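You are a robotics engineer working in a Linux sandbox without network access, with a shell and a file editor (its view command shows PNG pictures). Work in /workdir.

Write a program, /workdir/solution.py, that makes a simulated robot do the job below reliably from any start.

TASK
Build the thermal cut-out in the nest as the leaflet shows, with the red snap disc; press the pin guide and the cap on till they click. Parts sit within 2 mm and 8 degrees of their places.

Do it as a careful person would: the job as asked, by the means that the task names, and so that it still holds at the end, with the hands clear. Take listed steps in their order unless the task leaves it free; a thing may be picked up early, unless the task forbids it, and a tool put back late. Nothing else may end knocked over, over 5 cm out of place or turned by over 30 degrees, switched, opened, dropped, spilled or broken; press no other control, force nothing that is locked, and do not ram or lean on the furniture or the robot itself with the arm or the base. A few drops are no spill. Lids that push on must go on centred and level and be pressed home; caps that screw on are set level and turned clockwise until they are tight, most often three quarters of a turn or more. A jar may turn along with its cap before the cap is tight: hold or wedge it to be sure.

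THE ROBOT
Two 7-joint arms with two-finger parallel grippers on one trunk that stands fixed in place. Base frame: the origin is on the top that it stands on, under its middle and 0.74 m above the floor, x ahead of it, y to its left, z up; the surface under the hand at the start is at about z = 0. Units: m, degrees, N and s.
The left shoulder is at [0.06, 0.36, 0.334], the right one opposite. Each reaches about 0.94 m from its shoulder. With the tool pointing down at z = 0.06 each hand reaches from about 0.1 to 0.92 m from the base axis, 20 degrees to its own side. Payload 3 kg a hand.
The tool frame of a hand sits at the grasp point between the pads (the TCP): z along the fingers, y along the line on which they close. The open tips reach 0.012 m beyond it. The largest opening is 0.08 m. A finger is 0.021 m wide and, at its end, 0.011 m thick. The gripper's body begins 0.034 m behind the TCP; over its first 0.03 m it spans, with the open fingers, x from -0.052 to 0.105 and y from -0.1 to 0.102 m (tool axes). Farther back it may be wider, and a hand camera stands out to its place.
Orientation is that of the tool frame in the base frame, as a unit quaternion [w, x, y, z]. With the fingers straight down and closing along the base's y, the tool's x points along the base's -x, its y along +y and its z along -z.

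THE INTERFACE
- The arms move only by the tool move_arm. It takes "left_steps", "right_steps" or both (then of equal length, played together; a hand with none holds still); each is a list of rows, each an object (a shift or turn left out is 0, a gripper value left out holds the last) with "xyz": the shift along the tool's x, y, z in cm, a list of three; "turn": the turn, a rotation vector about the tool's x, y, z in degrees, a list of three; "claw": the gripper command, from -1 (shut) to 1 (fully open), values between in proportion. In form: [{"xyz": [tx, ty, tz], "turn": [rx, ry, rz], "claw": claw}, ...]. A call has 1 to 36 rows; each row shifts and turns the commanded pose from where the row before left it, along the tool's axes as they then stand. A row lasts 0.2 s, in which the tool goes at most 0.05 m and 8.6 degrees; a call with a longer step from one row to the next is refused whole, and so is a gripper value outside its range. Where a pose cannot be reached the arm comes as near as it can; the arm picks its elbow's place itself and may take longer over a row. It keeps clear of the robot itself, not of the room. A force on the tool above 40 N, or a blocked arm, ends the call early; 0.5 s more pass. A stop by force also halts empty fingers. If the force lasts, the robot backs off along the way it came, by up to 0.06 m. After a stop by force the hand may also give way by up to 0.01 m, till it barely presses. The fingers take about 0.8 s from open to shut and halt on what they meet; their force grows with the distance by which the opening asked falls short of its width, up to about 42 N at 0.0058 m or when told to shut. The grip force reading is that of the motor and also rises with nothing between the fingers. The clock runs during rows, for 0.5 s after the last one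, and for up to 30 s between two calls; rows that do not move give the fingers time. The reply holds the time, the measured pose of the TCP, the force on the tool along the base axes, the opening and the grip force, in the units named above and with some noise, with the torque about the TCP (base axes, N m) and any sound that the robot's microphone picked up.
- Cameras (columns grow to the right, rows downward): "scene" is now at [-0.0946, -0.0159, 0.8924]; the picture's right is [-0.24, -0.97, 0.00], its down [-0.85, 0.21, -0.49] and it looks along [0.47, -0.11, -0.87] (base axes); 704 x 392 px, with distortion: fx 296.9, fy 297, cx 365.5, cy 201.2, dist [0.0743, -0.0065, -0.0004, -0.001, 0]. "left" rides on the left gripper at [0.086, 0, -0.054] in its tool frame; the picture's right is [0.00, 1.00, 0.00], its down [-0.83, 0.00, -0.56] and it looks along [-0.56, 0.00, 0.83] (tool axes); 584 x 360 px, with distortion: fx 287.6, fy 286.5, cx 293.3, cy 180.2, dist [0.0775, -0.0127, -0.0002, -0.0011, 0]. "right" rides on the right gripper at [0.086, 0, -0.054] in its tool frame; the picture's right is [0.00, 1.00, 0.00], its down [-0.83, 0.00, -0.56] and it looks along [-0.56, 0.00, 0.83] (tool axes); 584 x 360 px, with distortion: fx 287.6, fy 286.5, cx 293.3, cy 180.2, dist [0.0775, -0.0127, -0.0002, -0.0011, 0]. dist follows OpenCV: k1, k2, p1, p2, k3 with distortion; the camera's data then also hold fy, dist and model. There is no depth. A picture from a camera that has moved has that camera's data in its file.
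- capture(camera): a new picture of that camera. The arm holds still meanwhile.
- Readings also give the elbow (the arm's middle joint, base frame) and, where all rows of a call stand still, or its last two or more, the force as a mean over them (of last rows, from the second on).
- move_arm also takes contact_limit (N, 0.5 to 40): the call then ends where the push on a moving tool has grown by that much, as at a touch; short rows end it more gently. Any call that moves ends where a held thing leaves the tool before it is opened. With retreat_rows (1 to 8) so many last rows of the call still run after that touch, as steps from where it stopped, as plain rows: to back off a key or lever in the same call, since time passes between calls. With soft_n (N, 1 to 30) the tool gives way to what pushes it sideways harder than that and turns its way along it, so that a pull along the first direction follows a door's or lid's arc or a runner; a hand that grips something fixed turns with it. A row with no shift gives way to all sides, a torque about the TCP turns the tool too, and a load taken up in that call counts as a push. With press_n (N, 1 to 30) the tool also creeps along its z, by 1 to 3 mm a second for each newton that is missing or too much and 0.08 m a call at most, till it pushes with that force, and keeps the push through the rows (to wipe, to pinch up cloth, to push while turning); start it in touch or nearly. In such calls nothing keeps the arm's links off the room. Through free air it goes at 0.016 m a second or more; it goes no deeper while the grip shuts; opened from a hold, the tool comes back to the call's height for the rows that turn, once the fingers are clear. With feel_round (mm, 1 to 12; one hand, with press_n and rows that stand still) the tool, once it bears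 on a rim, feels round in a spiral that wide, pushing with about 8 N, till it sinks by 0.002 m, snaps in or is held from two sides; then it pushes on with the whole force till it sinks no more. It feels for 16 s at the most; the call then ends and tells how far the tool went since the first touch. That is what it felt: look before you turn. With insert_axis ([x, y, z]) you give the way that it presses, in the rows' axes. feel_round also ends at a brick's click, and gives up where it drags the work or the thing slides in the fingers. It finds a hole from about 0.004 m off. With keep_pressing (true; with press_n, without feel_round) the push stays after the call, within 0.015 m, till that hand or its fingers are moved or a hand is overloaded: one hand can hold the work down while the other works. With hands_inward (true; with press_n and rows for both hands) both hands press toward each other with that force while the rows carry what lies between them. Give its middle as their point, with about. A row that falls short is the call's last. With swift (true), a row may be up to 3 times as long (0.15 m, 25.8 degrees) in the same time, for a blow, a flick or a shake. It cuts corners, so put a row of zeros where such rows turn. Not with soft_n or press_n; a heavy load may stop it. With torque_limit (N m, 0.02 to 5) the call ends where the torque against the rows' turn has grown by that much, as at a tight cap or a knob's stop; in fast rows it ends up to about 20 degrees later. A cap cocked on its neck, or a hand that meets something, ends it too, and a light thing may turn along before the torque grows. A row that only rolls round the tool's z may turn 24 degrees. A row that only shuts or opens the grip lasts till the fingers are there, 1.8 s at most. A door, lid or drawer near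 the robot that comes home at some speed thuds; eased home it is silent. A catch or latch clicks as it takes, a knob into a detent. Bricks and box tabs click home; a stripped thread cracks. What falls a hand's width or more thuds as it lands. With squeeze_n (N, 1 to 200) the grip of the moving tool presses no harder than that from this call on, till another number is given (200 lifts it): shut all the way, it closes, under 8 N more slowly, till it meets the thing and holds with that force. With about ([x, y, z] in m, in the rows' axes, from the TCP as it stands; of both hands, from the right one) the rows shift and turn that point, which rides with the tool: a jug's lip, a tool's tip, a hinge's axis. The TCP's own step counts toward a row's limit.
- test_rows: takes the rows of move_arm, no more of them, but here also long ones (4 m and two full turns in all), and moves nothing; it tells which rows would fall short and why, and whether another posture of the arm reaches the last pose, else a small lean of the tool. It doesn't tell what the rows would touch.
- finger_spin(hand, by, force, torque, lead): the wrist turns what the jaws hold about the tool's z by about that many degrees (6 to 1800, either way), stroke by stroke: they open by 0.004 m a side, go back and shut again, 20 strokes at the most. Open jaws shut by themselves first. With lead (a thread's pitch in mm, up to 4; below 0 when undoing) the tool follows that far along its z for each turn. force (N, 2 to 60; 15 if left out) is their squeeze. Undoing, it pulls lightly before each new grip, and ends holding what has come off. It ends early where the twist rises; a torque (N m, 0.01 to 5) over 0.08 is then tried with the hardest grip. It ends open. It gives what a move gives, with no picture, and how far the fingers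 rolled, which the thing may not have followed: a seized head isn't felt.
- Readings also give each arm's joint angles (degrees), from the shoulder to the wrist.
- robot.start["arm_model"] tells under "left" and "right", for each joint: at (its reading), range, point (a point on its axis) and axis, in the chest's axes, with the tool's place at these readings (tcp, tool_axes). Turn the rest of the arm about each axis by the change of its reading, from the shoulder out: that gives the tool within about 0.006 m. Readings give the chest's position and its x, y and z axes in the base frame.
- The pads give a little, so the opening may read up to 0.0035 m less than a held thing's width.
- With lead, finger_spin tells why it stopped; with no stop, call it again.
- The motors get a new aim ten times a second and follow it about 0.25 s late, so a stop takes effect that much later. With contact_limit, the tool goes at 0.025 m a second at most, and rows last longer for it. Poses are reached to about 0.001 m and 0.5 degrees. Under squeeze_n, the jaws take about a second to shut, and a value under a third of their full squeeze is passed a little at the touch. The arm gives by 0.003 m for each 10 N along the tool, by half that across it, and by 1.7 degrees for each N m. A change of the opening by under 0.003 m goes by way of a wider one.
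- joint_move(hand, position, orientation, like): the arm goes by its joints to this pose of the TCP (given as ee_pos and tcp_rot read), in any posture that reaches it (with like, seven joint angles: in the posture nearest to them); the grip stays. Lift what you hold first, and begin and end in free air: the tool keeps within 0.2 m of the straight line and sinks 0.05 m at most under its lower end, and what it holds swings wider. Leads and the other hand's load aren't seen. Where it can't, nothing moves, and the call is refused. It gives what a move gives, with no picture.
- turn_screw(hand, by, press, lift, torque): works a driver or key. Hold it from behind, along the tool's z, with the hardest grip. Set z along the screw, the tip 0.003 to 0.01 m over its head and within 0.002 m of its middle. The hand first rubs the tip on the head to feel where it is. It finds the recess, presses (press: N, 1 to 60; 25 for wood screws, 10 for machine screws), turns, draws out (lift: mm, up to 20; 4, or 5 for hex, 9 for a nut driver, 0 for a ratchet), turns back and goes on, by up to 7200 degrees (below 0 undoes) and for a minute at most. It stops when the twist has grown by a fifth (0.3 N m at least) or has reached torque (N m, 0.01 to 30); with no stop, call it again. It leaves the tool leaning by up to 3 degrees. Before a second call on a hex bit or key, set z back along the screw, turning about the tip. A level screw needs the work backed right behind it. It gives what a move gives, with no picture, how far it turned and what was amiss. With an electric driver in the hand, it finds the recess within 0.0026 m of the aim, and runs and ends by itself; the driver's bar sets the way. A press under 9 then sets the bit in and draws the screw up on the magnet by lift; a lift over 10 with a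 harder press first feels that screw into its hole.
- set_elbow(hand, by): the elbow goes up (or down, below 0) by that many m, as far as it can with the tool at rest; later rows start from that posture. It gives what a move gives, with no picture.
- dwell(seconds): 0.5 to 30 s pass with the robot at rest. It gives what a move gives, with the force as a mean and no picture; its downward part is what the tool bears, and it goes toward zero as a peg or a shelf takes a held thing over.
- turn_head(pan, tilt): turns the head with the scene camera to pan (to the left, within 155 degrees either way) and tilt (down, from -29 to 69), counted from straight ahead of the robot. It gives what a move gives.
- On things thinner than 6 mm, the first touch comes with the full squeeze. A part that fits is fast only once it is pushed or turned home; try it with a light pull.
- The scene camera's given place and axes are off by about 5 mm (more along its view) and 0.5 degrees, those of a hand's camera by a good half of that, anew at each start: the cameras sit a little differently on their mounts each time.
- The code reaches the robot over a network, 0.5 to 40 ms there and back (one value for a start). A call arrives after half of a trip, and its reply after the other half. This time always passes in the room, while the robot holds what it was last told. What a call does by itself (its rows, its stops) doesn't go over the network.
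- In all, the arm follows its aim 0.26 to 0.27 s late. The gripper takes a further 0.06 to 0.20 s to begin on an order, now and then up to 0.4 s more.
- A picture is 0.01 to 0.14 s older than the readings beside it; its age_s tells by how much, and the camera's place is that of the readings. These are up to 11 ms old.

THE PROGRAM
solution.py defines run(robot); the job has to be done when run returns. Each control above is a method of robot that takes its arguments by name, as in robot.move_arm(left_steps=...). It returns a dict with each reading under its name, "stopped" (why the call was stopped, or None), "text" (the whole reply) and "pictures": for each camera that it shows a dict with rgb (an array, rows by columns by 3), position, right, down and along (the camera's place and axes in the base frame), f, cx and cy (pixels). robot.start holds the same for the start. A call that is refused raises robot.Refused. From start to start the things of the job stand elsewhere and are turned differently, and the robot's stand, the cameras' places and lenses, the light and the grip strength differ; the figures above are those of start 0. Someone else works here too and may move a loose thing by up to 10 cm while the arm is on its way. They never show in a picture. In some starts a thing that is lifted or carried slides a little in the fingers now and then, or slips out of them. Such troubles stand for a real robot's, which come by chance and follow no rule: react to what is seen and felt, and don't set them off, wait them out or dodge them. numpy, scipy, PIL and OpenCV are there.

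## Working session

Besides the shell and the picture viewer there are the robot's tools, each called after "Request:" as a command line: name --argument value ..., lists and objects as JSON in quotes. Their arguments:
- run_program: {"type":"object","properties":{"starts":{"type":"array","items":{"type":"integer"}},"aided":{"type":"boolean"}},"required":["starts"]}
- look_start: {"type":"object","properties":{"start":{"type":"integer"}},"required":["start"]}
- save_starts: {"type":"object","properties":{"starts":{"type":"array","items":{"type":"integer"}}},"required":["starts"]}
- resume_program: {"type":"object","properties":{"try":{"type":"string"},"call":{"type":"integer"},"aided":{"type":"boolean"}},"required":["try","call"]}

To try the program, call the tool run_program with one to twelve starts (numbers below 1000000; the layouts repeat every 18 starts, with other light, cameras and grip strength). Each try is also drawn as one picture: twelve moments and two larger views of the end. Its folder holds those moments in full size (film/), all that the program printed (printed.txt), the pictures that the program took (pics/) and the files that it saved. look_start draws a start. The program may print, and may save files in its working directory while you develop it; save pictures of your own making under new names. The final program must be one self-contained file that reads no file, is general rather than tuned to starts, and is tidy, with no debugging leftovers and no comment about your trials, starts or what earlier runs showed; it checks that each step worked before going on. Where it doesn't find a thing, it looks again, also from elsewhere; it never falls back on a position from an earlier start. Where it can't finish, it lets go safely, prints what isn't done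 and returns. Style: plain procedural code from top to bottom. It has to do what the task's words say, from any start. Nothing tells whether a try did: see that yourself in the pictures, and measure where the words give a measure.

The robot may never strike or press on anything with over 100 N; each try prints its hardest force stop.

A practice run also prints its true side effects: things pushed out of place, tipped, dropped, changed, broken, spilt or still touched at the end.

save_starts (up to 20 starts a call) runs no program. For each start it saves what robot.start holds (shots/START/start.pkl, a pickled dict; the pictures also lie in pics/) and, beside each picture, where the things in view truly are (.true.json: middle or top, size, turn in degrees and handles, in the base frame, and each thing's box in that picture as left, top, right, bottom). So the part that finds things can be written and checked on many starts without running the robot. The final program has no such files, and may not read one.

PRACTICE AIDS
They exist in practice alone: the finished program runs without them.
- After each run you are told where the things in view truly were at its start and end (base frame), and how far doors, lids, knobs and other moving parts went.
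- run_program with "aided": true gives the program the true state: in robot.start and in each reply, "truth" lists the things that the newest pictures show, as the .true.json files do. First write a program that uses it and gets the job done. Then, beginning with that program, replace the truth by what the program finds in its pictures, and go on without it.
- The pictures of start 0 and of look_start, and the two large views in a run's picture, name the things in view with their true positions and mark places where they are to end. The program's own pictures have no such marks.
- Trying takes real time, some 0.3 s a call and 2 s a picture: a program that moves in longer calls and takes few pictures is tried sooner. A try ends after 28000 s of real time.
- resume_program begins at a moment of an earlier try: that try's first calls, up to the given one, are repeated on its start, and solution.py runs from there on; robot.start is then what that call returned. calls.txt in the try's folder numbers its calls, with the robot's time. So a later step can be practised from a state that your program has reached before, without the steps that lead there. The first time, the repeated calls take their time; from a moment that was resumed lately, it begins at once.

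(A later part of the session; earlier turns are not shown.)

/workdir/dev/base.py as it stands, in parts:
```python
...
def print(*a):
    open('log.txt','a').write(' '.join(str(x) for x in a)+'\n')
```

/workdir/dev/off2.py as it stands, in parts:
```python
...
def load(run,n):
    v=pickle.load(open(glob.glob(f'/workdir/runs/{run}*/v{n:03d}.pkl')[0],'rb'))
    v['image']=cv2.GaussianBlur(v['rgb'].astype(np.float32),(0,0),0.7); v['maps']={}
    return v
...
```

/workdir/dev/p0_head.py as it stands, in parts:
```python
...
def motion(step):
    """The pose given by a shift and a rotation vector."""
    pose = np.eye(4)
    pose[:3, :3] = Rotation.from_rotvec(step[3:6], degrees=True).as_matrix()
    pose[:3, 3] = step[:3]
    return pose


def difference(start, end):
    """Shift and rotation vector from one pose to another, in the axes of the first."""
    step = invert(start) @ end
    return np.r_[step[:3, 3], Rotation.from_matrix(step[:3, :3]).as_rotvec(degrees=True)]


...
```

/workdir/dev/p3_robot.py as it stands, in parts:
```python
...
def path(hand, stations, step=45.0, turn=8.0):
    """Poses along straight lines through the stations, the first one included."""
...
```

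```bash
cd /workdir && cat dev/t28.py && ls shots | tr '\n' ' ' && ls runs | tail -30 | tr '\n' ' ' && python3 dev/sum.py 035 160 | head -150
```

```text
import sys; sys.path.insert(0,'dev')
from off2 import *
import re
def calib_views(run):
    L=open(f'runs/{run}/log.txt').read().split('\n')
    m=[re.match(r"\[(\d+) .*survey \[\('nest', \[(.*?)\]",l) for l in L]; m=[x for x in m if x][0]
    x,y,yaw=map(float,m[2].split(',')); nest=frame((x,y,0),yaw); prev=int(m[1]); out=[]
    for l in L:
        m=re.match(r'\[(\d+) .*calibrated (\w+) (\d) \[(.*?)\] \[(.*?)\] (\S+)',l)
        if m:
            ns=[n for n in numbers(run+'/') if prev<n<=int(m[1])] if 0 else [n for n in sorted(int(os.path.basename(f)[1:-4]) for f in glob.glob(f'runs/{run}/v*.pkl')) if prev<n<=int(m[1])]
            prev=int(m[1]); out.append((m[2],ns,nest,np.array(m[4].split(),float),float(m[6])))
            p=np.array(m[5].split(),float); nest=frame(p[:3],p[3])
    return out
def ld(run,n):
    v=pickle.load(open(f'/workdir/runs/{run}/v{n:03d}.pkl','rb')); v['image']=cv2.GaussianBlur(v['rgb'].astype(np.float32),(0,0),0.7); v['maps']={}; return v
if __name__=='__main__':
    ims=[]
    for run,i in (('035_start143',1),('035_start154',0),('035_start148',1)):
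        hand,ns,nest,mount,score=calib_views(run)[i]
        V=[ld(run,n) for n in ns]; given=invert(V[0]['tool'])@V[0]['camera']
        print(run,hand,ns,difference(np.eye(4),given))
        for v in V:
            p,s=locate(v,'nest',nest,16,4); print('  ',pp(p),round(s,2))
            ims.append(overlay(v,[('nest',p)],half=(125,100),zoom=2))
    save('m1.png',ims,4)
0 1 10 11 12 13 14 15 16 17 2 3 4 5 6 7 8 9 033_start121 033_start122 033_start123 033_start124 033_start125 033_start134 034_start126 034_start127 034_start128 034_start129 034_start130 034_start131 034_start132 034_start133 034_start136 034_start137 034_start139 034_start152 035_start140 035_start141 035_start142 035_start143 035_start144 035_start145 035_start146 035_start147 035_start148 035_start154 035_start155 035_start157 == 035_start140 [481 548s 507w] end | lowers 9 placed 7 plans 12 failed tests 14
   [111] set down body [ 0.1 1.33 -7.9 0.34 0.11 0.52]
   [199] plan aside terminal left [ 189.15 -21.84 13.6 -150.52 0. ] to [360. 99.98 0. 169.48 0. ] cost 1.72
   [222] set down terminal [ 0.46 -0.34 -2.5 0.15 -0.18 0.04]
   [238] hover terminal [361.57 98.14 0. 172.45 0. ] [-1.66 1.65 0. 0. 0. 2.68] 0.01
   [245] found again terminal [ 388.75 53.12 0. -175.11 0. ] 0.56
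   [249] plan aside terminal left [388.49 55.63 15.41 -85.11 12. ] to [ 380. 99.98 0. -175.11 0. ] cost 3.46
   [269] set down terminal [ 0.76 -0.07 0.06 0.29 -0.42 0.05]
== 035_start141 [390 450s 409w] end | lowers 10 placed 7 plans 10 failed tests 0
   [45] unfold left [268.2 186.8 174.3 24.37 0.36] [ 76.24 -63.43]
   [282] hover disc [192.15 102.7 0. -0. 0. ] [-3.02 3.62 0. 0. 0. 0. ] 0.02
   [289] found again disc [155.91 138.81 0. -0. 0. ] 0.82
   [293] plan aside disc right [155.91 138.81 13.6 135. 0. ] to [240. -9.71 0. -0. 0. ] cost 1.47
   [311] set down disc [-0. 0.42 -0.1 0.06 -0.15 -0.08]
== 035_start142 [489 541s 559w] end | lowers 9 placed 7 plans 11 failed tests 20
   [105] plan aside body right [357.1 27.1 16.46 41.36 22. ] to [300. 0. 0. 91.36 0. ] cost 4.59
   [124] LOST body [361.73 33.38 0. 41.51 0. ] [321.2 7.2 57.4 73.29 22.31]
   [141] RECOVER body [341.47 20.29] 4 [350.93 25.87 0.67 47.92 1.33] [0.01 0.02 1. ] 0.62
   [163] held body opening 45.40 sag 3.00 0.54
   [166] set down body [-0.56 -0.95 -4.1 -0.15 -0.07 -0.39]
   [272] plan aside bridge right [199.62 303.79 18.41 141.44 12. ] to [280. -40. 0. -88.56 0. ] cost 3.65
   [309] set down bridge [ 5.3 -2.24 2.26 0.18 0.27 0.74]
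   [314] plan aside bridge right [197.67 304.59 18.41 155.9 12. ] to [300. 40. 0. -89.1 0. ] cost 3.69
   [333] set down bridge [ 0.35 -0.17 -0.98 0.14 -0.03 0.11]
== 035_start143 [66 89s 85w] end | lowers 0 placed 0 plans 0 failed tests 0
   [63] calibrated right 4 [ 87.68 -2.44 -56.61 -27.34 -26.37 87.45] [299.89 60.56 0. -90.39 0. ] 0.28
   [63] UNFINISHED the right camera does not show the nest clearly
== 035_start144 [410 457s 447w] end | lowers 12 placed 7 plans 8 failed tests 0
   [172] plan aside terminal left [ 367.74 -186.76 13.6 -31.42 0. ] to [380. 60.37 0. 98.58 0. ] cost 2.82
   [189] set down terminal [ 0.46 0.89 0. 0. 0. -0.02]
== 035_start145 [462 529s 528w] end | lowers 11 placed 7 plans 10 failed tests 6
   [167] plan aside terminal left [ 193.72 -289.23 16.46 -164.26 22. ] to [ 260. -189.73 0. -34.26 0. ] cost 3.73
   [187] set down terminal [ 1.05 -0.47 -1.11 -0.37 0.29 0.28]
   [215] held terminal opening 10.80 sag 2.00 0.53
   [218] set down terminal [ 0.49 -1.13 -3.7 -0.14 -0.07 0.03]
   [320] held guide opening 35.70 sag 6.50 0.43
   [323] set down guide [ 0.42 -0.78 -5.7 0.04 -0.11 -0.14]
== 035_start146 [360 403s 419w] end | lowers 13 placed 7 plans 7 failed tests 0
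== 035_start147 [488 567s 541w] end | lowers 10 placed 7 plans 11 failed tests 2
   [189] LOST terminal [ 355.72 -186. 0. -3.22 0. ] [332.2 -45. 69.2 43.9 0.11]
   [206] RECOVER terminal [ 349.84 -150.75] 4 [ 355.35 -150.65 0.16 9.27 0.73] [-0.01 -0. 1. ] 0.65
   [267] stopped: stopped in row 2 (right hand): the arm was blocked (arm near the robot's body); the commanded pose is now the measured one
   [267] not gripped bridge [-0.5 0.05 -3.5 0.13 -0.34 0.19]
   [339] set down guide [ 0.66 0.31 -6.8 -0.26 0.02 -0.24]
== 035_start148 [540 511s 605w] end | lowers 0 placed 0 plans 18 failed tests 139
   [62] calibrated right 4 [ 79.33 2.25 -53.68 -25.17 -26.84 87.65] [250.28 8.24 0. -90.41 0. ] 0.31
   [94] plan aside body right [184.69 260.15 15.41 156.48 12. ] to [320. 148.24 0. -73.52 0. ] cost 3.50
   [105] hover body [182.4 258.95 0. -24.12 0. ] [ 1.92 -2.35 0. 0. 0. -0.03] 0.29
   [114] plan aside body right [185.74 260.03 16.46 155.92 22. ] to [320. 148.24 0. -74.08 0. ] cost 4.05
   [125] hover body [179.22 264.22 0. -23.4 0. ] [-3.26 1.21 0. 0. 0. 0.7 ] 0.23
   [128] plan aside body right [184. 260.76 15.41 155.9 12. ] to [320. 148.24 0. -74.1 0. ] cost 4.52
   [139] hover body [182.38 259.36 0. -24.02 0. ] [ 1.83 -2.15 0. 0. 0. 0.1 ] 0.28
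   [144] plan aside body right [188.97 258.76 17.09 155.88 33. ] to [320. 148.24 0. -74.12 0. ] cost 4.96
   [155] hover body [178.06 264.3 0. -23.85 0. ] [-3.98 0.48 0. 0. 0. -0.11] 0.23
   [160] plan aside body right [192.49 257.43 13.6 156.26 0. ] to [320. 148.24 0. -73.74 0. ] cost 5.10
   [171] hover body [181.36 259.77 0. -23.76 0. ] [ 0.57 -2.07 0. 0. 0. 0.11] 0.32
   [176] plan aside body right [183.64 260.32 15.41 141.13 12. ] to [320. 148.24 0. -73.87 0. ] cost 5.56
   [187] hover body [182.11 258.47 0. -24.28 0. ] [ 1.98 -3.6 0. 0. 0. -0.16] 0.33
   [192] plan aside body right [183.25 260.53 15.41 125.88 12. ] to [320. 148.24 0. -74.12 0. ] cost 5.72
   [203] hover body [180.78 261.17 0. -23.56 0. ] [-1.02 -1.71 0. 0. 0. -0.72] 0.26
   [208] plan aside body right [189.84 259.22 17.09 157.16 33. ] to [320. 148.24 0. -72.84 0. ] cost 6.00
   [218] hover body [179.99 259.88 0. -24.75 0. ] [-1.91 -1.94 0. 0. 0. -0.91] 0.22
   [223] plan aside body right [193.5 256.03 13.6 156.15 0. ] to [320. 148.24 0. -73.85 0. ] cost 6.02
   [233] hover body [181.18 259.82 0. -23.81 0. ] [-0.8 -1.24 0. 0. 0. 0.09] 0.32
   [241] plan aside body right [184.9 260.24 15.41 171.09 12. ] to [240. 148.24 0. -73.91 0. ] cost 6.04
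   [252] hover body [183.12 258.95 0. -24.28 0. ] [ 3.11 -1.65 0. 0. 0. -0.65] 0.32
   [257] plan aside body right [183.24 260.7 15.41 156.37 12. ] to [320. 148.24 0. -73.63 0. ] cost 6.52
   [267] hover body [179.58 260.58 0. -24.1 0. ] [-2.18 -1.12 0. 0. 0. 1.22] 0.25
   [272] plan aside body right [183.94 259.03 15.41 139.68 12. ] to [320. 148.24 0. -75.32 0. ] cost 6.49
   [282] hover body [178.07 260.66 0. -24.15 0. ] [-3.54 -1.6 0. 0. 0. -0.09] 0.33
   [288] plan aside body right [186.65 256.87 16.98 140.94 30. ] to [320. 148.24 0. -74.06 0. ] cost 6.66
   [298] hover body [179.14 260.74 0. -27.08 0. ] [-2.39 -0.47 0. 0. 0. -3. ] 0.23
   [304] plan aside body right [182.99 258.15 15.41 125.92 12. ] to [320. 148.24 0. -74.08 0. ] cost 6.68
   [314] hover body [178.96 262.79 0. -23.73 0. ] [-4.04 1.17 0. 0. 0. 0.4 ] 0.32
   [320] plan aside body right [185.71 255.17 16.98 125.88 30. ] to [160. 148.24 0. -74.12 0. ] cost 6.84
   [330] hover body [177.67 263.47 0. -23.67 0. ] [-5.51 1.04 0. 0. 0. 0.29] 0.28
   [381] plan aside body right [189.67 256.99 17.09 156.04 33. ] to [320. 148.24 0. -73.96 0. ] cost 6.91
   [391] hover body [179.16 259.83 0. -25.2 0. ] [-2.25 -2.08 0. 0. 0. -1.15] 0.22
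   [397] plan aside body right [188.4 257.98 17.15 -24.05 35. ] to [360. 88.24 0. 75.95 0. ] cost 6.98
   [418] RECOVER body [182.06 260.81] 1 False False 0
   [516] RECOVER body [182.06 260.81] 2 [183.48 261.57 2.16 -24.74 5.75] [-0.01 0.1 0.99] 0.39
   [528] plan aside body right [192.71 253.89 13.6 140.26 0. ] to [320. 148.24 0. -74.74 0. ] cost 7.11
   [538] hover body [181.06 260.14 0. -23.99 0. ] [-0.56 -0.47 0. 0. 0. -0.1 ] 0.31
   [538] UNFINISHED the body could not be fitted
== 035_start154 [46 59s 88w] end | lowers 0 placed 0 plans 0 failed tests 0
   [43] calibrated left 4 [ 93.05 3.98 -47.62 -26.63 -26.71 87.43] [246.23 -83.73 0. 89.48 0. ] 0.04
   [43] UNFINISHED the left camera does not show the nest clearly
== 035_start155 [406 455s 429w] end | lowers 8 placed 7 plans 10 failed tests 6
   [103] hover body [252.86 255.15 0. 92.23 0. ] [-1.51 -0.35 0. 0. 0. 3.99] 0.02
   [110] found again body [331.28 272.1 0. -90.68 0. ] 0.64
   [112] plan aside body right [331.25 269.58 15.41 89.32 12. ] to [360. -89.79 0. 89.32 0. ] cost 4.10
   [134] set down body [ 0.05 -0.53 0.31 -0.02 -0.09 -0.27]
   [239] placed terminal [250.31 87.31 22. -89.75 0. ] [1.88 0.02 0. 0. 0. 0.59] 0.48
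== 035_start157 [433 489s 448w] end | lowers 10 placed 7 plans 8 failed tests 0
   [168] plan aside terminal right [376.38 -85.57 13.6 144.85 0. ] to [240. 79.98 0. 134.85 0. ] cost 3.12
   [193] set down terminal [ 0.41 0.39 0. 0.19 -0.17 -0.33]
   [413] sound: heard snap, pop
   [430] REFASTENED left True False
```

Request:
save_starts --starts '[2000,2001,2002,2003,2004,2005,2006,2007,2008,2009,2010,2011,2012,2013,2014,2015,2016,2017,2018,2019]'

```text
shots/2000: start.pkl, pics/000_scene.true.json, pics/000_right.true.json, pics/000_left.true.json
shots/2001: start.pkl, pics/000_scene.true.json, pics/000_right.true.json, pics/000_left.true.json
shots/2002: start.pkl, pics/000_scene.true.json, pics/000_right.true.json, pics/000_left.true.json
shots/2003: start.pkl, pics/000_scene.true.json, pics/000_right.true.json, pics/000_left.true.json
shots/2004: start.pkl, pics/000_scene.true.json, pics/000_right.true.json, pics/000_left.true.json
shots/2005: start.pkl, pics/000_scene.true.json, pics/000_right.true.json, pics/000_left.true.json
shots/2006: start.pkl, pics/000_scene.true.json, pics/000_right.true.json, pics/000_left.true.json
shots/2007: start.pkl, pics/000_scene.true.json, pics/000_right.true.json, pics/000_left.true.json
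shots/2008: start.pkl, pics/000_scene.true.json, pics/000_right.true.json, pics/000_left.true.json
shots/2009: start.pkl, pics/000_scene.true.json, pics/000_right.true.json, pics/000_left.true.json
shots/2010: start.pkl, pics/000_scene.true.json, pics/000_right.true.json, pics/000_left.true.json
shots/2011: start.pkl, pics/000_scene.true.json, pics/000_right.true.json, pics/000_left.true.json
shots/2012: start.pkl, pics/000_scene.true.json, pics/000_right.true.json, pics/000_left.true.json
shots/2013: start.pkl, pics/000_scene.true.json, pics/000_right.true.json, pics/000_left.true.json
shots/2014: start.pkl, pics/000_scene.true.json, pics/000_right.true.json, pics/000_left.true.json
shots/2015: start.pkl, pics/000_scene.true.json, pics/000_right.true.json, pics/000_left.true.json
shots/2016: start.pkl, pics/000_scene.true.json, pics/000_right.true.json, pics/000_left.true.json
shots/2017: start.pkl, pics/000_scene.true.json, pics/000_right.true.json, pics/000_left.true.json
shots/2018: start.pkl, pics/000_scene.true.json, pics/000_right.true.json, pics/000_left.true.json
shots/2019: start.pkl, pics/000_scene.true.json, pics/000_right.true.json, pics/000_left.true.json
```

Request:
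save_starts --starts '[2020,2021,2022,2023,2024,2025,2026,2027,2028,2029,2030,2031,2032,2033,2034,2035,2036,2037,2038,2039]'

```text
shots/2020: start.pkl, pics/000_scene.true.json, pics/000_right.true.json, pics/000_left.true.json
shots/2021: start.pkl, pics/000_scene.true.json, pics/000_right.true.json, pics/000_left.true.json
shots/2022: start.pkl, pics/000_scene.true.json, pics/000_right.true.json, pics/000_left.true.json
shots/2023: start.pkl, pics/000_scene.true.json, pics/000_right.true.json, pics/000_left.true.json
shots/2024: start.pkl, pics/000_scene.true.json, pics/000_right.true.json, pics/000_left.true.json
shots/2025: start.pkl, pics/000_scene.true.json, pics/000_right.true.json, pics/000_left.true.json
shots/2026: start.pkl, pics/000_scene.true.json, pics/000_right.true.json, pics/000_left.true.json
shots/2027: start.pkl, pics/000_scene.true.json, pics/000_right.true.json, pics/000_left.true.json
shots/2028: start.pkl, pics/000_scene.true.json, pics/000_right.true.json, pics/000_left.true.json
shots/2029: start.pkl, pics/000_scene.true.json, pics/000_right.true.json, pics/000_left.true.json
shots/2030: start.pkl, pics/000_scene.true.json, pics/000_right.true.json, pics/000_left.true.json
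shots/2031: start.pkl, pics/000_scene.true.json, pics/000_right.true.json, pics/000_left.true.json
shots/2032: start.pkl, pics/000_scene.true.json, pics/000_right.true.json, pics/000_left.true.json
shots/2033: start.pkl, pics/000_scene.true.json, pics/000_right.true.json, pics/000_left.true.json
shots/2034: start.pkl, pics/000_scene.true.json, pics/000_right.true.json, pics/000_left.true.json
shots/2035: start.pkl, pics/000_scene.true.json, pics/000_right.true.json, pics/000_left.true.json
shots/2036: start.pkl, pics/000_scene.true.json, pics/000_right.true.json, pics/000_left.true.json
shots/2037: start.pkl, pics/000_scene.true.json, pics/000_right.true.json, pics/000_left.true.json
shots/2038: start.pkl, pics/000_scene.true.json, pics/000_right.true.json, pics/000_left.true.json
shots/2039: start.pkl, pics/000_scene.true.json, pics/000_right.true.json, pics/000_left.true.json
```

Request:
save_starts --starts '[2040,2041,2042,2043,2044,2045,2046,2047,2048,2049,2050,2051,2052,2053,2054,2055,2056,2057,2058,2059]'

```text
shots/2040: start.pkl, pics/000_scene.true.json, pics/000_right.true.json, pics/000_left.true.json
shots/2041: start.pkl, pics/000_scene.true.json, pics/000_right.true.json, pics/000_left.true.json
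shots/2042: start.pkl, pics/000_scene.true.json, pics/000_right.true.json, pics/000_left.true.json
shots/2043: start.pkl, pics/000_scene.true.json, pics/000_right.true.json, pics/000_left.true.json
shots/2044: start.pkl, pics/000_scene.true.json, pics/000_right.true.json, pics/000_left.true.json
shots/2045: start.pkl, pics/000_scene.true.json, pics/000_right.true.json, pics/000_left.true.json
shots/2046: start.pkl, pics/000_scene.true.json, pics/000_right.true.json, pics/000_left.true.json
shots/2047: start.pkl, pics/000_scene.true.json, pics/000_right.true.json, pics/000_left.true.json
shots/2048: start.pkl, pics/000_scene.true.json, pics/000_right.true.json, pics/000_left.true.json
shots/2049: start.pkl, pics/000_scene.true.json, pics/000_right.true.json, pics/000_left.true.json
shots/2050: start.pkl, pics/000_scene.true.json, pics/000_right.true.json, pics/000_left.true.json
shots/2051: start.pkl, pics/000_scene.true.json, pics/000_right.true.json, pics/000_left.true.json
shots/2052: start.pkl, pics/000_scene.true.json, pics/000_right.true.json, pics/000_left.true.json
shots/2053: start.pkl, pics/000_scene.true.json, pics/000_right.true.json, pics/000_left.true.json
shots/2054: start.pkl, pics/000_scene.true.json, pics/000_right.true.json, pics/000_left.true.json
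shots/2055: start.pkl, pics/000_scene.true.json, pics/000_right.true.json, pics/000_left.true.json
shots/2056: start.pkl, pics/000_scene.true.json, pics/000_right.true.json, pics/000_left.true.json
shots/2057: start.pkl, pics/000_scene.true.json, pics/000_right.true.json, pics/000_left.true.json
shots/2058: start.pkl, pics/000_scene.true.json, pics/000_right.true.json, pics/000_left.true.json
shots/2059: start.pkl, pics/000_scene.true.json, pics/000_right.true.json, pics/000_left.true.json
```

Request:
save_starts --starts '[2060,2061,2062,2063,2064,2065,2066,2067,2068,2069,2070,2071,2072,2073,2074,2075,2076,2077,2078,154]'

```text
shots/2060: start.pkl, pics/000_scene.true.json, pics/000_right.true.json, pics/000_left.true.json
shots/2061: start.pkl, pics/000_scene.true.json, pics/000_right.true.json, pics/000_left.true.json
shots/2062: start.pkl, pics/000_scene.true.json, pics/000_right.true.json, pics/000_left.true.json
shots/2063: start.pkl, pics/000_scene.true.json, pics/000_right.true.json, pics/000_left.true.json
shots/2064: start.pkl, pics/000_scene.true.json, pics/000_right.true.json, pics/000_left.true.json
shots/2065: start.pkl, pics/000_scene.true.json, pics/000_right.true.json, pics/000_left.true.json
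shots/2066: start.pkl, pics/000_scene.true.json, pics/000_right.true.json, pics/000_left.true.json
shots/2067: start.pkl, pics/000_scene.true.json, pics/000_right.true.json, pics/000_left.true.json
shots/2068: start.pkl, pics/000_scene.true.json, pics/000_right.true.json, pics/000_left.true.json
shots/2069: start.pkl, pics/000_scene.true.json, pics/000_right.true.json, pics/000_left.true.json
shots/2070: start.pkl, pics/000_scene.true.json, pics/000_right.true.json, pics/000_left.true.json
shots/2071: start.pkl, pics/000_scene.true.json, pics/000_right.true.json, pics/000_left.true.json
shots/2072: start.pkl, pics/000_scene.true.json, pics/000_right.true.json, pics/000_left.true.json
shots/2073: start.pkl, pics/000_scene.true.json, pics/000_right.true.json, pics/000_left.true.json
shots/2074: start.pkl, pics/000_scene.true.json, pics/000_right.true.json, pics/000_left.true.json
shots/2075: start.pkl, pics/000_scene.true.json, pics/000_right.true.json, pics/000_left.true.json
shots/2076: start.pkl, pics/000_scene.true.json, pics/000_right.true.json, pics/000_left.true.json
shots/2077: start.pkl, pics/000_scene.true.json, pics/000_right.true.json, pics/000_left.true.json
shots/2078: start.pkl, pics/000_scene.true.json, pics/000_right.true.json, pics/000_left.true.json
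shots/154: start.pkl, pics/000_scene.true.json, pics/000_right.true.json, pics/000_left.true.json
```

```bash
cd /workdir && cat > dev/t29.py <<'E'
import pickle,glob,numpy as np,cv2
rows=[]
for d in sorted(glob.glob('shots/*'),key=lambda s:int(s.split('/')[1])):
    s=pickle.load(open(d+'/start.pkl','rb'))
    out=[]
    for c in ('scene','left','right'):
        im=s['pictures'][c]['rgb'].astype(np.float32)
        g=im.mean(2); hp=g-cv2.medianBlur(g,3)
        noise=1.48*np.median(np.abs(g-cv2.GaussianBlur(g,(0,0),1.5)))
        out.append('%5.1f p99 %3.0f sat %.2f n %.1f'%(im.mean(),np.percentile(im,99),(im.max(2)>250).mean(),noise))
    print(d.split('/')[1].rjust(5),' | '.join(out))
E
python3 dev/t29.py; python3 -c "
import pickle
s=pickle.load(open('/workdir/shots/154/start.pkl','rb'))
print({k:v for k,v in s['pictures']['left'].items() if k!='rgb'})
print(s['text'][:1500])
"
```

```text
    0 115.4 p99 233 sat 0.00 n 1.1 | 105.8 p99 215 sat 0.00 n 0.9 | 115.4 p99 255 sat 0.05 n 1.1
    1 110.7 p99 225 sat 0.00 n 1.2 | 112.2 p99 215 sat 0.00 n 0.9 |  94.7 p99 157 sat 0.00 n 0.9
    2 119.2 p99 255 sat 0.08 n 1.2 | 113.3 p99 181 sat 0.00 n 1.1 | 101.4 p99 179 sat 0.00 n 0.9
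    3 104.2 p99 240 sat 0.00 n 1.1 | 166.5 p99 255 sat 0.29 n 1.2 | 123.5 p99 226 sat 0.00 n 0.9
    4 126.2 p99 255 sat 0.04 n 1.2 | 138.8 p99 222 sat 0.00 n 1.1 | 108.0 p99 220 sat 0.00 n 0.8
    5 103.4 p99 244 sat 0.01 n 1.0 |  97.4 p99 160 sat 0.00 n 0.9 |  99.6 p99 181 sat 0.00 n 0.8
    6 117.6 p99 255 sat 0.04 n 1.2 | 146.5 p99 255 sat 0.06 n 1.1 |  95.3 p99 203 sat 0.00 n 0.8
    7 117.0 p99 255 sat 0.04 n 1.0 | 114.3 p99 206 sat 0.00 n 0.9 | 107.4 p99 177 sat 0.00 n 0.9
    8 122.2 p99 255 sat 0.04 n 1.2 | 105.4 p99 188 sat 0.00 n 0.9 |  94.2 p99 154 sat 0.00 n 0.8
    9 127.3 p99 248 sat 0.02 n 1.1 |  85.5 p99 160 sat 0.00 n 0.8 |  92.6 p99 167 sat 0.00 n 0.8
   10 119.8 p99 232 sat 0.00 n 1.2 | 106.1 p99 206 sat 0.00 n 0.9 | 106.5 p99 181 sat 0.00 n 0.8
   11 119.8 p99 242 sat 0.00 n 1.0 |  87.5 p99 159 sat 0.00 n 0.9 | 119.1 p99 215 sat 0.00 n 0.9
   12 123.2 p99 254 sat 0.03 n 1.0 | 130.5 p99 214 sat 0.00 n 1.3 | 101.6 p99 203 sat 0.00 n 0.8
   13  99.6 p99 246 sat 0.00 n 1.0 |  84.0 p99 136 sat 0.00 n 1.1 |  89.1 p99 190 sat 0.00 n 0.8
   14 115.5 p99 249 sat 0.01 n 1.1 | 141.2 p99 220 sat 0.00 n 1.4 | 109.4 p99 193 sat 0.00 n 0.8
   15 102.9 p99 206 sat 0.00 n 1.0 |  78.8 p99 173 sat 0.00 n 0.9 |  93.3 p99 150 sat 0.00 n 0.8
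   16 134.8 p99 255 sat 0.10 n 1.0 | 112.1 p99 193 sat 0.00 n 1.1 | 103.0 p99 184 sat 0.00 n 0.8
   17 112.6 p99 248 sat 0.01 n 1.0 |  99.7 p99 173 sat 0.00 n 1.1 |  87.9 p99 147 sat 0.00 n 0.7
  154 118.1 p99 255 sat 0.06 n 1.1 |   1.6 p99   7 sat 0.00 n 0.6 | 102.7 p99 207 sat 0.00 n 1.0
 2000 128.2 p99 245 sat 0.01 n 1.0 | 116.8 p99 214 sat 0.00 n 1.0 | 106.9 p99 214 sat 0.00 n 0.8
 2001 108.1 p99 247 sat 0.00 n 1.2 | 122.3 p99 249 sat 0.01 n 1.1 | 106.7 p99 241 sat 0.02 n 0.9
 2002 109.0 p99 241 sat 0.00 n 1.1 | 113.6 p99 195 sat 0.00 n 1.1 | 104.3 p99 197 sat 0.00 n 0.7
 2003 112.2 p99 255 sat 0.05 n 1.0 | 130.7 p99 234 sat 0.00 n 0.9 | 123.4 p99 230 sat 0.01 n 0.8
 2004 119.6 p99 255 sat 0.08 n 1.1 | 132.8 p99 229 sat 0.00 n 1.0 |  99.0 p99 219 sat 0.00 n 0.8
 2005 118.8 p99 255 sat 0.09 n 1.1 |  99.1 p99 184 sat 0.00 n 0.9 |  97.8 p99 155 sat 0.00 n 1.0
 2006 113.2 p99 248 sat 0.01 n 1.1 | 102.6 p99 174 sat 0.00 n 0.9 | 118.9 p99 222 sat 0.00 n 0.9
 2007  94.0 p99 248 sat 0.00 n 1.1 |  93.9 p99 238 sat 0.01 n 0.9 |  85.0 p99 154 sat 0.00 n 0.8
 2008 125.9 p99 255 sat 0.05 n 1.1 | 105.2 p99 188 sat 0.00 n 0.8 | 106.2 p99 210 sat 0.00 n 0.8
 2009 116.0 p99 255 sat 0.04 n 1.1 |  94.5 p99 227 sat 0.00 n 1.0 |  93.8 p99 241 sat 0.00 n 0.9
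 2010 109.6 p99 233 sat 0.00 n 1.0 |  91.3 p99 158 sat 0.00 n 1.0 |  65.1 p99 129 sat 0.00 n 0.7
 2011 100.3 p99 220 sat 0.00 n 1.0 |  90.7 p99 147 sat 0.00 n 1.1 |  77.9 p99 165 sat 0.00 n 0.8
 2012 114.2 p99 245 sat 0.00 n 1.2 | 100.8 p99 194 sat 0.00 n 1.0 |  97.0 p99 182 sat 0.00 n 0.8
 2013 105.1 p99 244 sat 0.01 n 1.1 | 115.2 p99 246 sat 0.02 n 1.3 |  91.0 p99 173 sat 0.00 n 0.8
 2014 118.5 p99 243 sat 0.00 n 1.0 | 111.7 p99 204 sat 0.00 n 1.2 | 124.9 p99 234 sat 0.00 n 0.9
 2015 113.9 p99 255 sat 0.09 n 1.1 | 106.0 p99 192 sat 0.00 n 1.2 |  93.8 p99 181 sat 0.00 n 0.8
 2016 114.6 p99 252 sat 0.04 n 1.1 | 121.6 p99 243 sat 0.01 n 1.0 | 122.2 p99 237 sat 0.00 n 1.0
 2017 113.7 p99 255 sat 0.04 n 1.0 | 109.8 p99 226 sat 0.00 n 1.0 | 101.9 p99 192 sat 0.00 n 0.9
 2018 127.4 p99 255 sat 0.12 n 1.2 |  99.6 p99 181 sat 0.00 n 1.0 | 110.1 p99 221 sat 0.00 n 0.9
 2019  94.9 p99 239 sat 0.01 n 1.1 |  95.2 p99 178 sat 0.00 n 1.0 |  90.9 p99 156 sat 0.00 n 0.9
 2020 133.8 p99 255 sat 0.14 n 1.2 | 133.6 p99 245 sat 0.00 n 1.2 | 152.4 p99 255 sat 0.19 n 0.8
 2021 102.6 p99 234 sat 0.00 n 1.0 | 108.5 p99 189 sat 0.00 n 1.1 |  99.7 p99 171 sat 0.00 n 0.8
 2022  98.6 p99 225 sat 0.00 n 1.0 | 105.9 p99 159 sat 0.00 n 1.3 |  90.2 p99 174 sat 0.00 n 0.7
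 2023 109.8 p99 255 sat 0.04 n 1.1 | 142.0 p99 255 sat 0.05 n 0.9 | 136.8 p99 255 sat 0.13 n 1.0
 2024  96.3 p99 253 sat 0.03 n 1.0 | 113.0 p99 250 sat 0.03 n 0.9 |  89.7 p99 183 sat 0.00 n 0.8
 2025 117.9 p99 230 sat 0.00 n 1.0 |  79.3 p99 144 sat 0.00 n 0.9 |  98.3 p99 185 sat 0.00 n 0.9
 2026 119.8 p99 255 sat 0.14 n 1.1 | 118.0 p99 251 sat 0.03 n 0.9 | 128.8 p99 242 sat 0.01 n 1.1
 2027 118.6 p99 255 sat 0.03 n 1.0 | 138.6 p99 245 sat 0.00 n 1.2 | 116.0 p99 232 sat 0.01 n 0.9
 2028 108.0 p99 236 sat 0.00 n 1.1 |  92.0 p99 153 sat 0.00 n 1.0 | 105.2 p99 183 sat 0.00 n 0.8
 2029 112.8 p99 255 sat 0.08 n 1.0 | 147.1 p99 255 sat 0.24 n 1.3 |  84.5 p99 179 sat 0.00 n 0.8
 2030 106.3 p99 239 sat 0.00 n 1.0 | 115.6 p99 184 sat 0.00 n 1.2 | 110.1 p99 199 sat 0.00 n 0.9
 2031 125.0 p99 253 sat 0.02 n 1.1 |  95.8 p99 184 sat 0.00 n 1.0 |  97.8 p99 173 sat 0.00 n 0.8
 2032 108.0 p99 245 sat 0.01 n 1.0 |  85.9 p99 158 sat 0.00 n 0.9 | 102.4 p99 186 sat 0.00 n 0.8
 2033 120.3 p99 254 sat 0.04 n 1.2 | 112.9 p99 242 sat 0.01 n 1.0 |  81.4 p99 159 sat 0.00 n 0.8
 2034 133.9 p99 255 sat 0.11 n 1.1 |  97.9 p99 186 sat 0.00 n 0.8 | 104.2 p99 195 sat 0.00 n 1.0
 2035  98.7 p99 236 sat 0.00 n 1.1 |  94.8 p99 179 sat 0.00 n 0.8 | 104.4 p99 174 sat 0.00 n 1.0
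 2036  92.1 p99 230 sat 0.00 n 0.9 | 107.5 p99 206 sat 0.00 n 1.1 |  97.5 p99 165 sat 0.00 n 0.8
 2037 118.5 p99 255 sat 0.05 n 1.1 |  90.3 p99 172 sat 0.00 n 0.8 |  88.3 p99 154 sat 0.00 n 0.9
 2038 117.1 p99 253 sat 0.02 n 1.0 |  96.2 p99 171 sat 0.00 n 1.0 | 111.9 p99 210 sat 0.00 n 0.9
 2039 108.4 p99 225 sat 0.00 n 1.1 | 106.0 p99 182 sat 0.00 n 0.8 | 102.1 p99 179 sat 0.00 n 0.8
 2040 128.9 p99 255 sat 0.06 n 1.2 |  93.7 p99 150 sat 0.00 n 1.2 |  95.2 p99 202 sat 0.00 n 0.8
 2041 112.1 p99 243 sat 0.00 n 1.0 | 106.6 p99 214 sat 0.00 n 0.8 | 135.1 p99 240 sat 0.00 n 1.0
 2042 101.4 p99 244 sat 0.00 n 1.0 | 103.2 p99 200 sat 0.00 n 0.9 | 100.3 p99 183 sat 0.00 n 0.7
 2043 130.4 p99 255 sat 0.05 n 1.2 |  97.1 p99 197 sat 0.00 n 0.8 | 108.1 p99 216 sat 0.00 n 0.8
 2044 113.6 p99 236 sat 0.00 n 1.1 | 107.5 p99 178 sat 0.00 n 0.9 | 112.2 p99 204 sat 0.00 n 1.1
 2045 105.6 p99 224 sat 0.00 n 1.1 | 107.4 p99 176 sat 0.00 n 1.0 |  98.7 p99 190 sat 0.00 n 0.8
 2046 114.9 p99 252 sat 0.02 n 1.3 | 144.4 p99 255 sat 0.29 n 1.1 | 100.2 p99 232 sat 0.01 n 0.9
 2047 128.9 p99 255 sat 0.10 n 1.1 | 139.1 p99 255 sat 0.18 n 1.3 | 115.6 p99 221 sat 0.00 n 0.9
 2048 112.6 p99 255 sat 0.06 n 1.1 |  91.4 p99 159 sat 0.00 n 0.9 |  98.7 p99 165 sat 0.00 n 0.7
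 2049 111.7 p99 255 sat 0.12 n 1.1 |  88.2 p99 213 sat 0.00 n 0.9 | 105.1 p99 243 sat 0.00 n 1.0
 2050 100.0 p99 253 sat 0.03 n 1.1 |  92.3 p99 188 sat 0.00 n 0.9 |  88.9 p99 183 sat 0.00 n 0.8
 2051 125.4 p99 255 sat 0.04 n 1.0 | 104.3 p99 183 sat 0.00 n 1.2 | 101.7 p99 181 sat 0.00 n 0.8
 2052 125.6 p99 249 sat 0.03 n 1.1 |  90.2 p99 178 sat 0.00 n 0.7 |  99.0 p99 183 sat 0.00 n 0.9
 2053 108.4 p99 238 sat 0.00 n 1.0 |  99.6 p99 188 sat 0.00 n 0.8 | 106.5 p99 174 sat 0.00 n 1.0
 2054 114.2 p99 219 sat 0.00 n 1.2 |  96.6 p99 165 sat 0.00 n 1.0 |  91.7 p99 196 sat 0.00 n 0.7
 2055 112.8 p99 255 sat 0.05 n 1.0 |  85.8 p99 164 sat 0.00 n 0.9 |  98.2 p99 177 sat 0.00 n 0.9
 2056 105.7 p99 239 sat 0.00 n 0.9 | 108.4 p99 169 sat 0.00 n 1.1 | 108.1 p99 203 sat 0.00 n 0.9
 2057 111.4 p99 248 sat 0.01 n 1.0 | 102.2 p99 175 sat 0.00 n 1.1 |  93.3 p99 147 sat 0.00 n 0.8
 2058 145.5 p99 255 sat 0.17 n 1.1 | 128.6 p99 213 sat 0.00 n 1.0 | 103.9 p99 212 sat 0.00 n 0.8
 2059 104.1 p99 240 sat 0.00 n 1.0 |  85.0 p99 170 sat 0.00 n 0.9 | 100.1 p99 172 sat 0.00 n 1.0
 2060 101.3 p99 232 sat 0.00 n 1.0 | 121.7 p99 251 sat 0.04 n 0.8 |  84.8 p99 138 sat 0.00 n 0.8
 2061 140.8 p99 255 sat 0.17 n 1.1 | 127.3 p99 241 sat 0.00 n 0.8 | 118.8 p99 251 sat 0.04 n 0.8
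 2062 108.0 p99 227 sat 0.00 n 1.0 | 102.6 p99 175 sat 0.00 n 0.8 | 106.8 p99 190 sat 0.00 n 0.9
 2063 105.3 p99 254 sat 0.03 n 1.0 |  90.0 p99 178 sat 0.00 n 0.9 | 101.1 p99 180 sat 0.00 n 0.8
 2064  95.0 p99 205 sat 0.00 n 1.0 | 158.1 p99 255 sat 0.17 n 1.2 | 105.7 p99 246 sat 0.00 n 0.8
 2065 100.3 p99 240 sat 0.00 n 1.0 | 109.8 p99 225 sat 0.00 n 1.3 |  94.3 p99 189 sat 0.00 n 0.8
 2066 108.1 p99 255 sat 0.13 n 1.1 | 118.5 p99 249 sat 0.02 n 1.1 | 107.9 p99 254 sat 0.06 n 1.0
 2067 111.6 p99 251 sat 0.03 n 1.0 | 100.8 p99 175 sat 0.00 n 0.9 |  93.6 p99 170 sat 0.00 n 0.9
 2068 117.0 p99 255 sat 0.06 n 1.2 | 122.3 p99 255 sat 0.07 n 1.2 | 103.7 p99 193 sat 0.00 n 0.9
 2069 103.5 p99 227 sat 0.00 n 1.0 |  87.7 p99 154 sat 0.00 n 1.1 | 102.2 p99 194 sat 0.00 n 0.8
 2070 112.4 p99 255 sat 0.05 n 1.3 |  71.3 p99 143 sat 0.00 n 0.9 |  91.4 p99 162 sat 0.00 n 1.0
 2071 116.1 p99 225 sat 0.00 n 1.1 | 139.1 p99 246 sat 0.00 n 1.0 | 142.7 p99 255 sat 0.10 n 0.9
 2072 121.1 p99 255 sat 0.05 n 1.1 | 102.2 p99 175 sat 0.00 n 1.1 |  89.8 p99 180 sat 0.00 n 0.8
 2073 117.1 p99 255 sat 0.06 n 1.1 | 105.2 p99 240 sat 0.00 n 0.9 | 108.3 p99 193 sat 0.00 n 0.9
 2074 102.8 p99 226 sat 0.00 n 1.1 | 128.7 p99 254 sat 0.04 n 1.2 |  96.5 p99 255 sat 0.04 n 0.8
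 2075 142.0 p99 255 sat 0.17 n 1.3 |  97.0 p99 178 sat 0.00 n 1.2 |  80.3 p99 148 sat 0.00 n 0.8
 2076 104.3 p99 220 sat 0.00 n 1.1 |  92.5 p99 155 sat 0.00 n 1.1 |  88.9 p99 178 sat 0.00 n 0.8
 2077 121.5 p99 250 sat 0.01 n 1.1 | 109.3 p99 190 sat 0.00 n 0.9 | 108.6 p99 172 sat 0.00 n 0.8
 2078 113.7 p99 255 sat 0.07 n 1.1 | 115.0 p99 243 sat 0.00 n 0.8 | 116.3 p99 228 sat 0.01 n 0.7
{'position': array([0.5404, 0.1897, 0.338 ]), 'right': array([-1.3e-03,  1.0e+00,  4.0e-04]), 'down': array([0.8266, 0.0009, 0.5627]), 'along': array([ 0.5627,  0.0011, -0.8266]), 'f': 287.6, 'cx': 293.3, 'cy': 180.2, 'fy': 286.5, 'dist': array([ 0.0775, -0.0127, -0.0002, -0.0011,  0.    ]), 'model': 'radial', 'age_s': 0.023}
time_s: 0.0
left_ee_pos: [0.6263, 0.19, 0.2844]
left_tcp_rot: [0.0, 0.0, 1.0, 0.0]
left_wrist_force: [-0.2, -0.5, 0.2]
left_ft_torque: [0.01, 0.01, 0.0]
left_opening: 0.08
left_grip_force: 0.0
left_joint angles: [12.4, 10.0, 4.5, 112.9, -0.9, 57.1, 17.4]
left_elbow: [0.1904, 0.3232, 0.6288]
right_ee_pos: [0.4457, -0.2873, 0.2437]
right_tcp_rot: [0.0, 0.0, 1.0, 0.0]
right_wrist_force: [0.6, -0.6, 0.0]
right_ft_torque: [0.02, -0.01, 0.04]
right_opening: 0.0803
right_grip_force: 0.2
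right_joint angles: [5.4, -19.7, 5.4, 153.8, 2.5, 45.8, 8.7]
right_elbow: [0.0295, -0.3555, 0.6593]
chest position: [-0.0001, 0.0002, 0.3339]
chest axes: [[1.0, 0.0004, 0.0], [-0.0004, 1.0, 0.0], [0.0, 0.0, 1.0]]
head pan, tilt: [-13.3, 61.7]
```

```bash
cd /workdir && cat dev/off2.py; nproc; grep -h calibrated runs/0{2,3}*/log.txt | python3 -c "
import sys,re,numpy as np
sys.path.insert(0,'dev')
from off2 import *
nom=np.eye(4); nom[:3,3]=(86,0,-54); nom[:3,:3]=Rotation.from_matrix(np.c_[[0,1,0],[-0.8266,0,-0.5627],[-0.5627,0,0.8266]]).as_matrix()
D=[];S=[]
for l in sys.stdin:
    m=re.match(r'\[(\d+) .*calibrated (\w+) (\d) \[(.*?)\] \[(.*?)\] (\S+)',l)
    if m: D.append(difference(nom,motion(np.array(m[4].split(),float)))); S.append(float(m[6]))
D=np.array(D);S=np.array(S)
print(len(D),D.mean(0),D.std(0),D.min(0),D.max(0)); print(np.percentile(S,[0,1,2,5,10,50,90,100]))
for d,s in zip(D,S):
    if s<0.48: print(d,s)
"
```

```text
import pickle,glob,json,sys,time,os
for f in ('p0_head','p1_vision','p2_find','p2b_fallen','p3_robot','p4_routes','p5_task'):
    exec(compile(open(f'/workdir/dev/{f}.py').read(),f,'exec'))
np.set_printoptions(precision=2,suppress=True,linewidth=170)
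def note(*a): pass
def pp(pose): return np.r_[pose[:3, 3], yaw_of(pose), np.degrees(np.arccos(np.clip(abs(pose[2, 2]), 0, 1)))].round(2)
def load(run,n):
    v=pickle.load(open(glob.glob(f'/workdir/runs/{run}*/v{n:03d}.pkl')[0],'rb'))
    v['image']=cv2.GaussianBlur(v['rgb'].astype(np.float32),(0,0),0.7); v['maps']={}
    return v
def numbers(run): return sorted(int(os.path.basename(f)[1:-4]) for f in glob.glob(f'/workdir/runs/{run}*/v*.pkl'))
def overlay(v,items,centre=None,half=(100,75),zoom=4,gamma=0.8,matches=False):
    c=project(v,(items[0][1][:3,3] if centre is None else np.array(centre,float))[None])[0]
    x0,y0=int(c[0]-half[0]),int(c[1]-half[1])
    M=np.array([[zoom,0,-x0*zoom+(zoom-1)/2],[0,zoom,-y0*zoom+(zoom-1)/2]],float)
    im=cv2.warpAffine((255*(v['rgb']/255.)**gamma).astype(np.uint8),M,(2*half[0]*zoom,2*half[1]*zoom),flags=cv2.INTER_CUBIC)
    keep=v['blockers']
    for i,(k,p) in enumerate(items):
        v['blockers']=[(SHAPES[a],b) for j,(a,b) in enumerate(items) if j!=i]
        _,px,_=visible_edges(v,k,p)
        for q in px: cv2.circle(im,tuple(np.rint((M@[*q,1])*16).astype(int)),16,[(255,0,0),(0,255,0),(0,128,255),(255,0,255)][i%4],-1,cv2.LINE_AA,4)
    v['blockers']=keep
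    return im
def save(name,ims,cols=2):
    while len(ims)%cols: ims.append(0*ims[0])
    cv2.imwrite(name,np.vstack([np.hstack(ims[i:i+cols]) for i in range(0,len(ims),cols)])[...,::-1])
2
135 [ 0.47 -0.04 -1.15 -0.04  0.02  0.05] [1.76 1.94 3.51 0.22 0.23 0.21] [-3.19 -9.42 -8.95 -0.53 -1.12 -0.5 ] [4.69 5.33 7.59 1.08 0.52 0.54]
[0.04 0.29 0.41 0.51 0.54 0.62 0.67 0.73]
[-0.99 -0.33 -1.65 -0.09  0.03  0.17] 0.47
[-1.27  3.03  3.35 -0.17  0.1   0.34] 0.46
[-0.6  -2.2   2.5  -0.32  0.1  -0.5 ] 0.45
[-2.44  0.08 -3.1  -0.01  0.47  0.54] 0.28
[ 2.25  5.33  4.02  1.08 -1.12  0.07] 0.31
[ 3.98 -9.42  1.31  0.22 -0.14  0.29] 0.04
```

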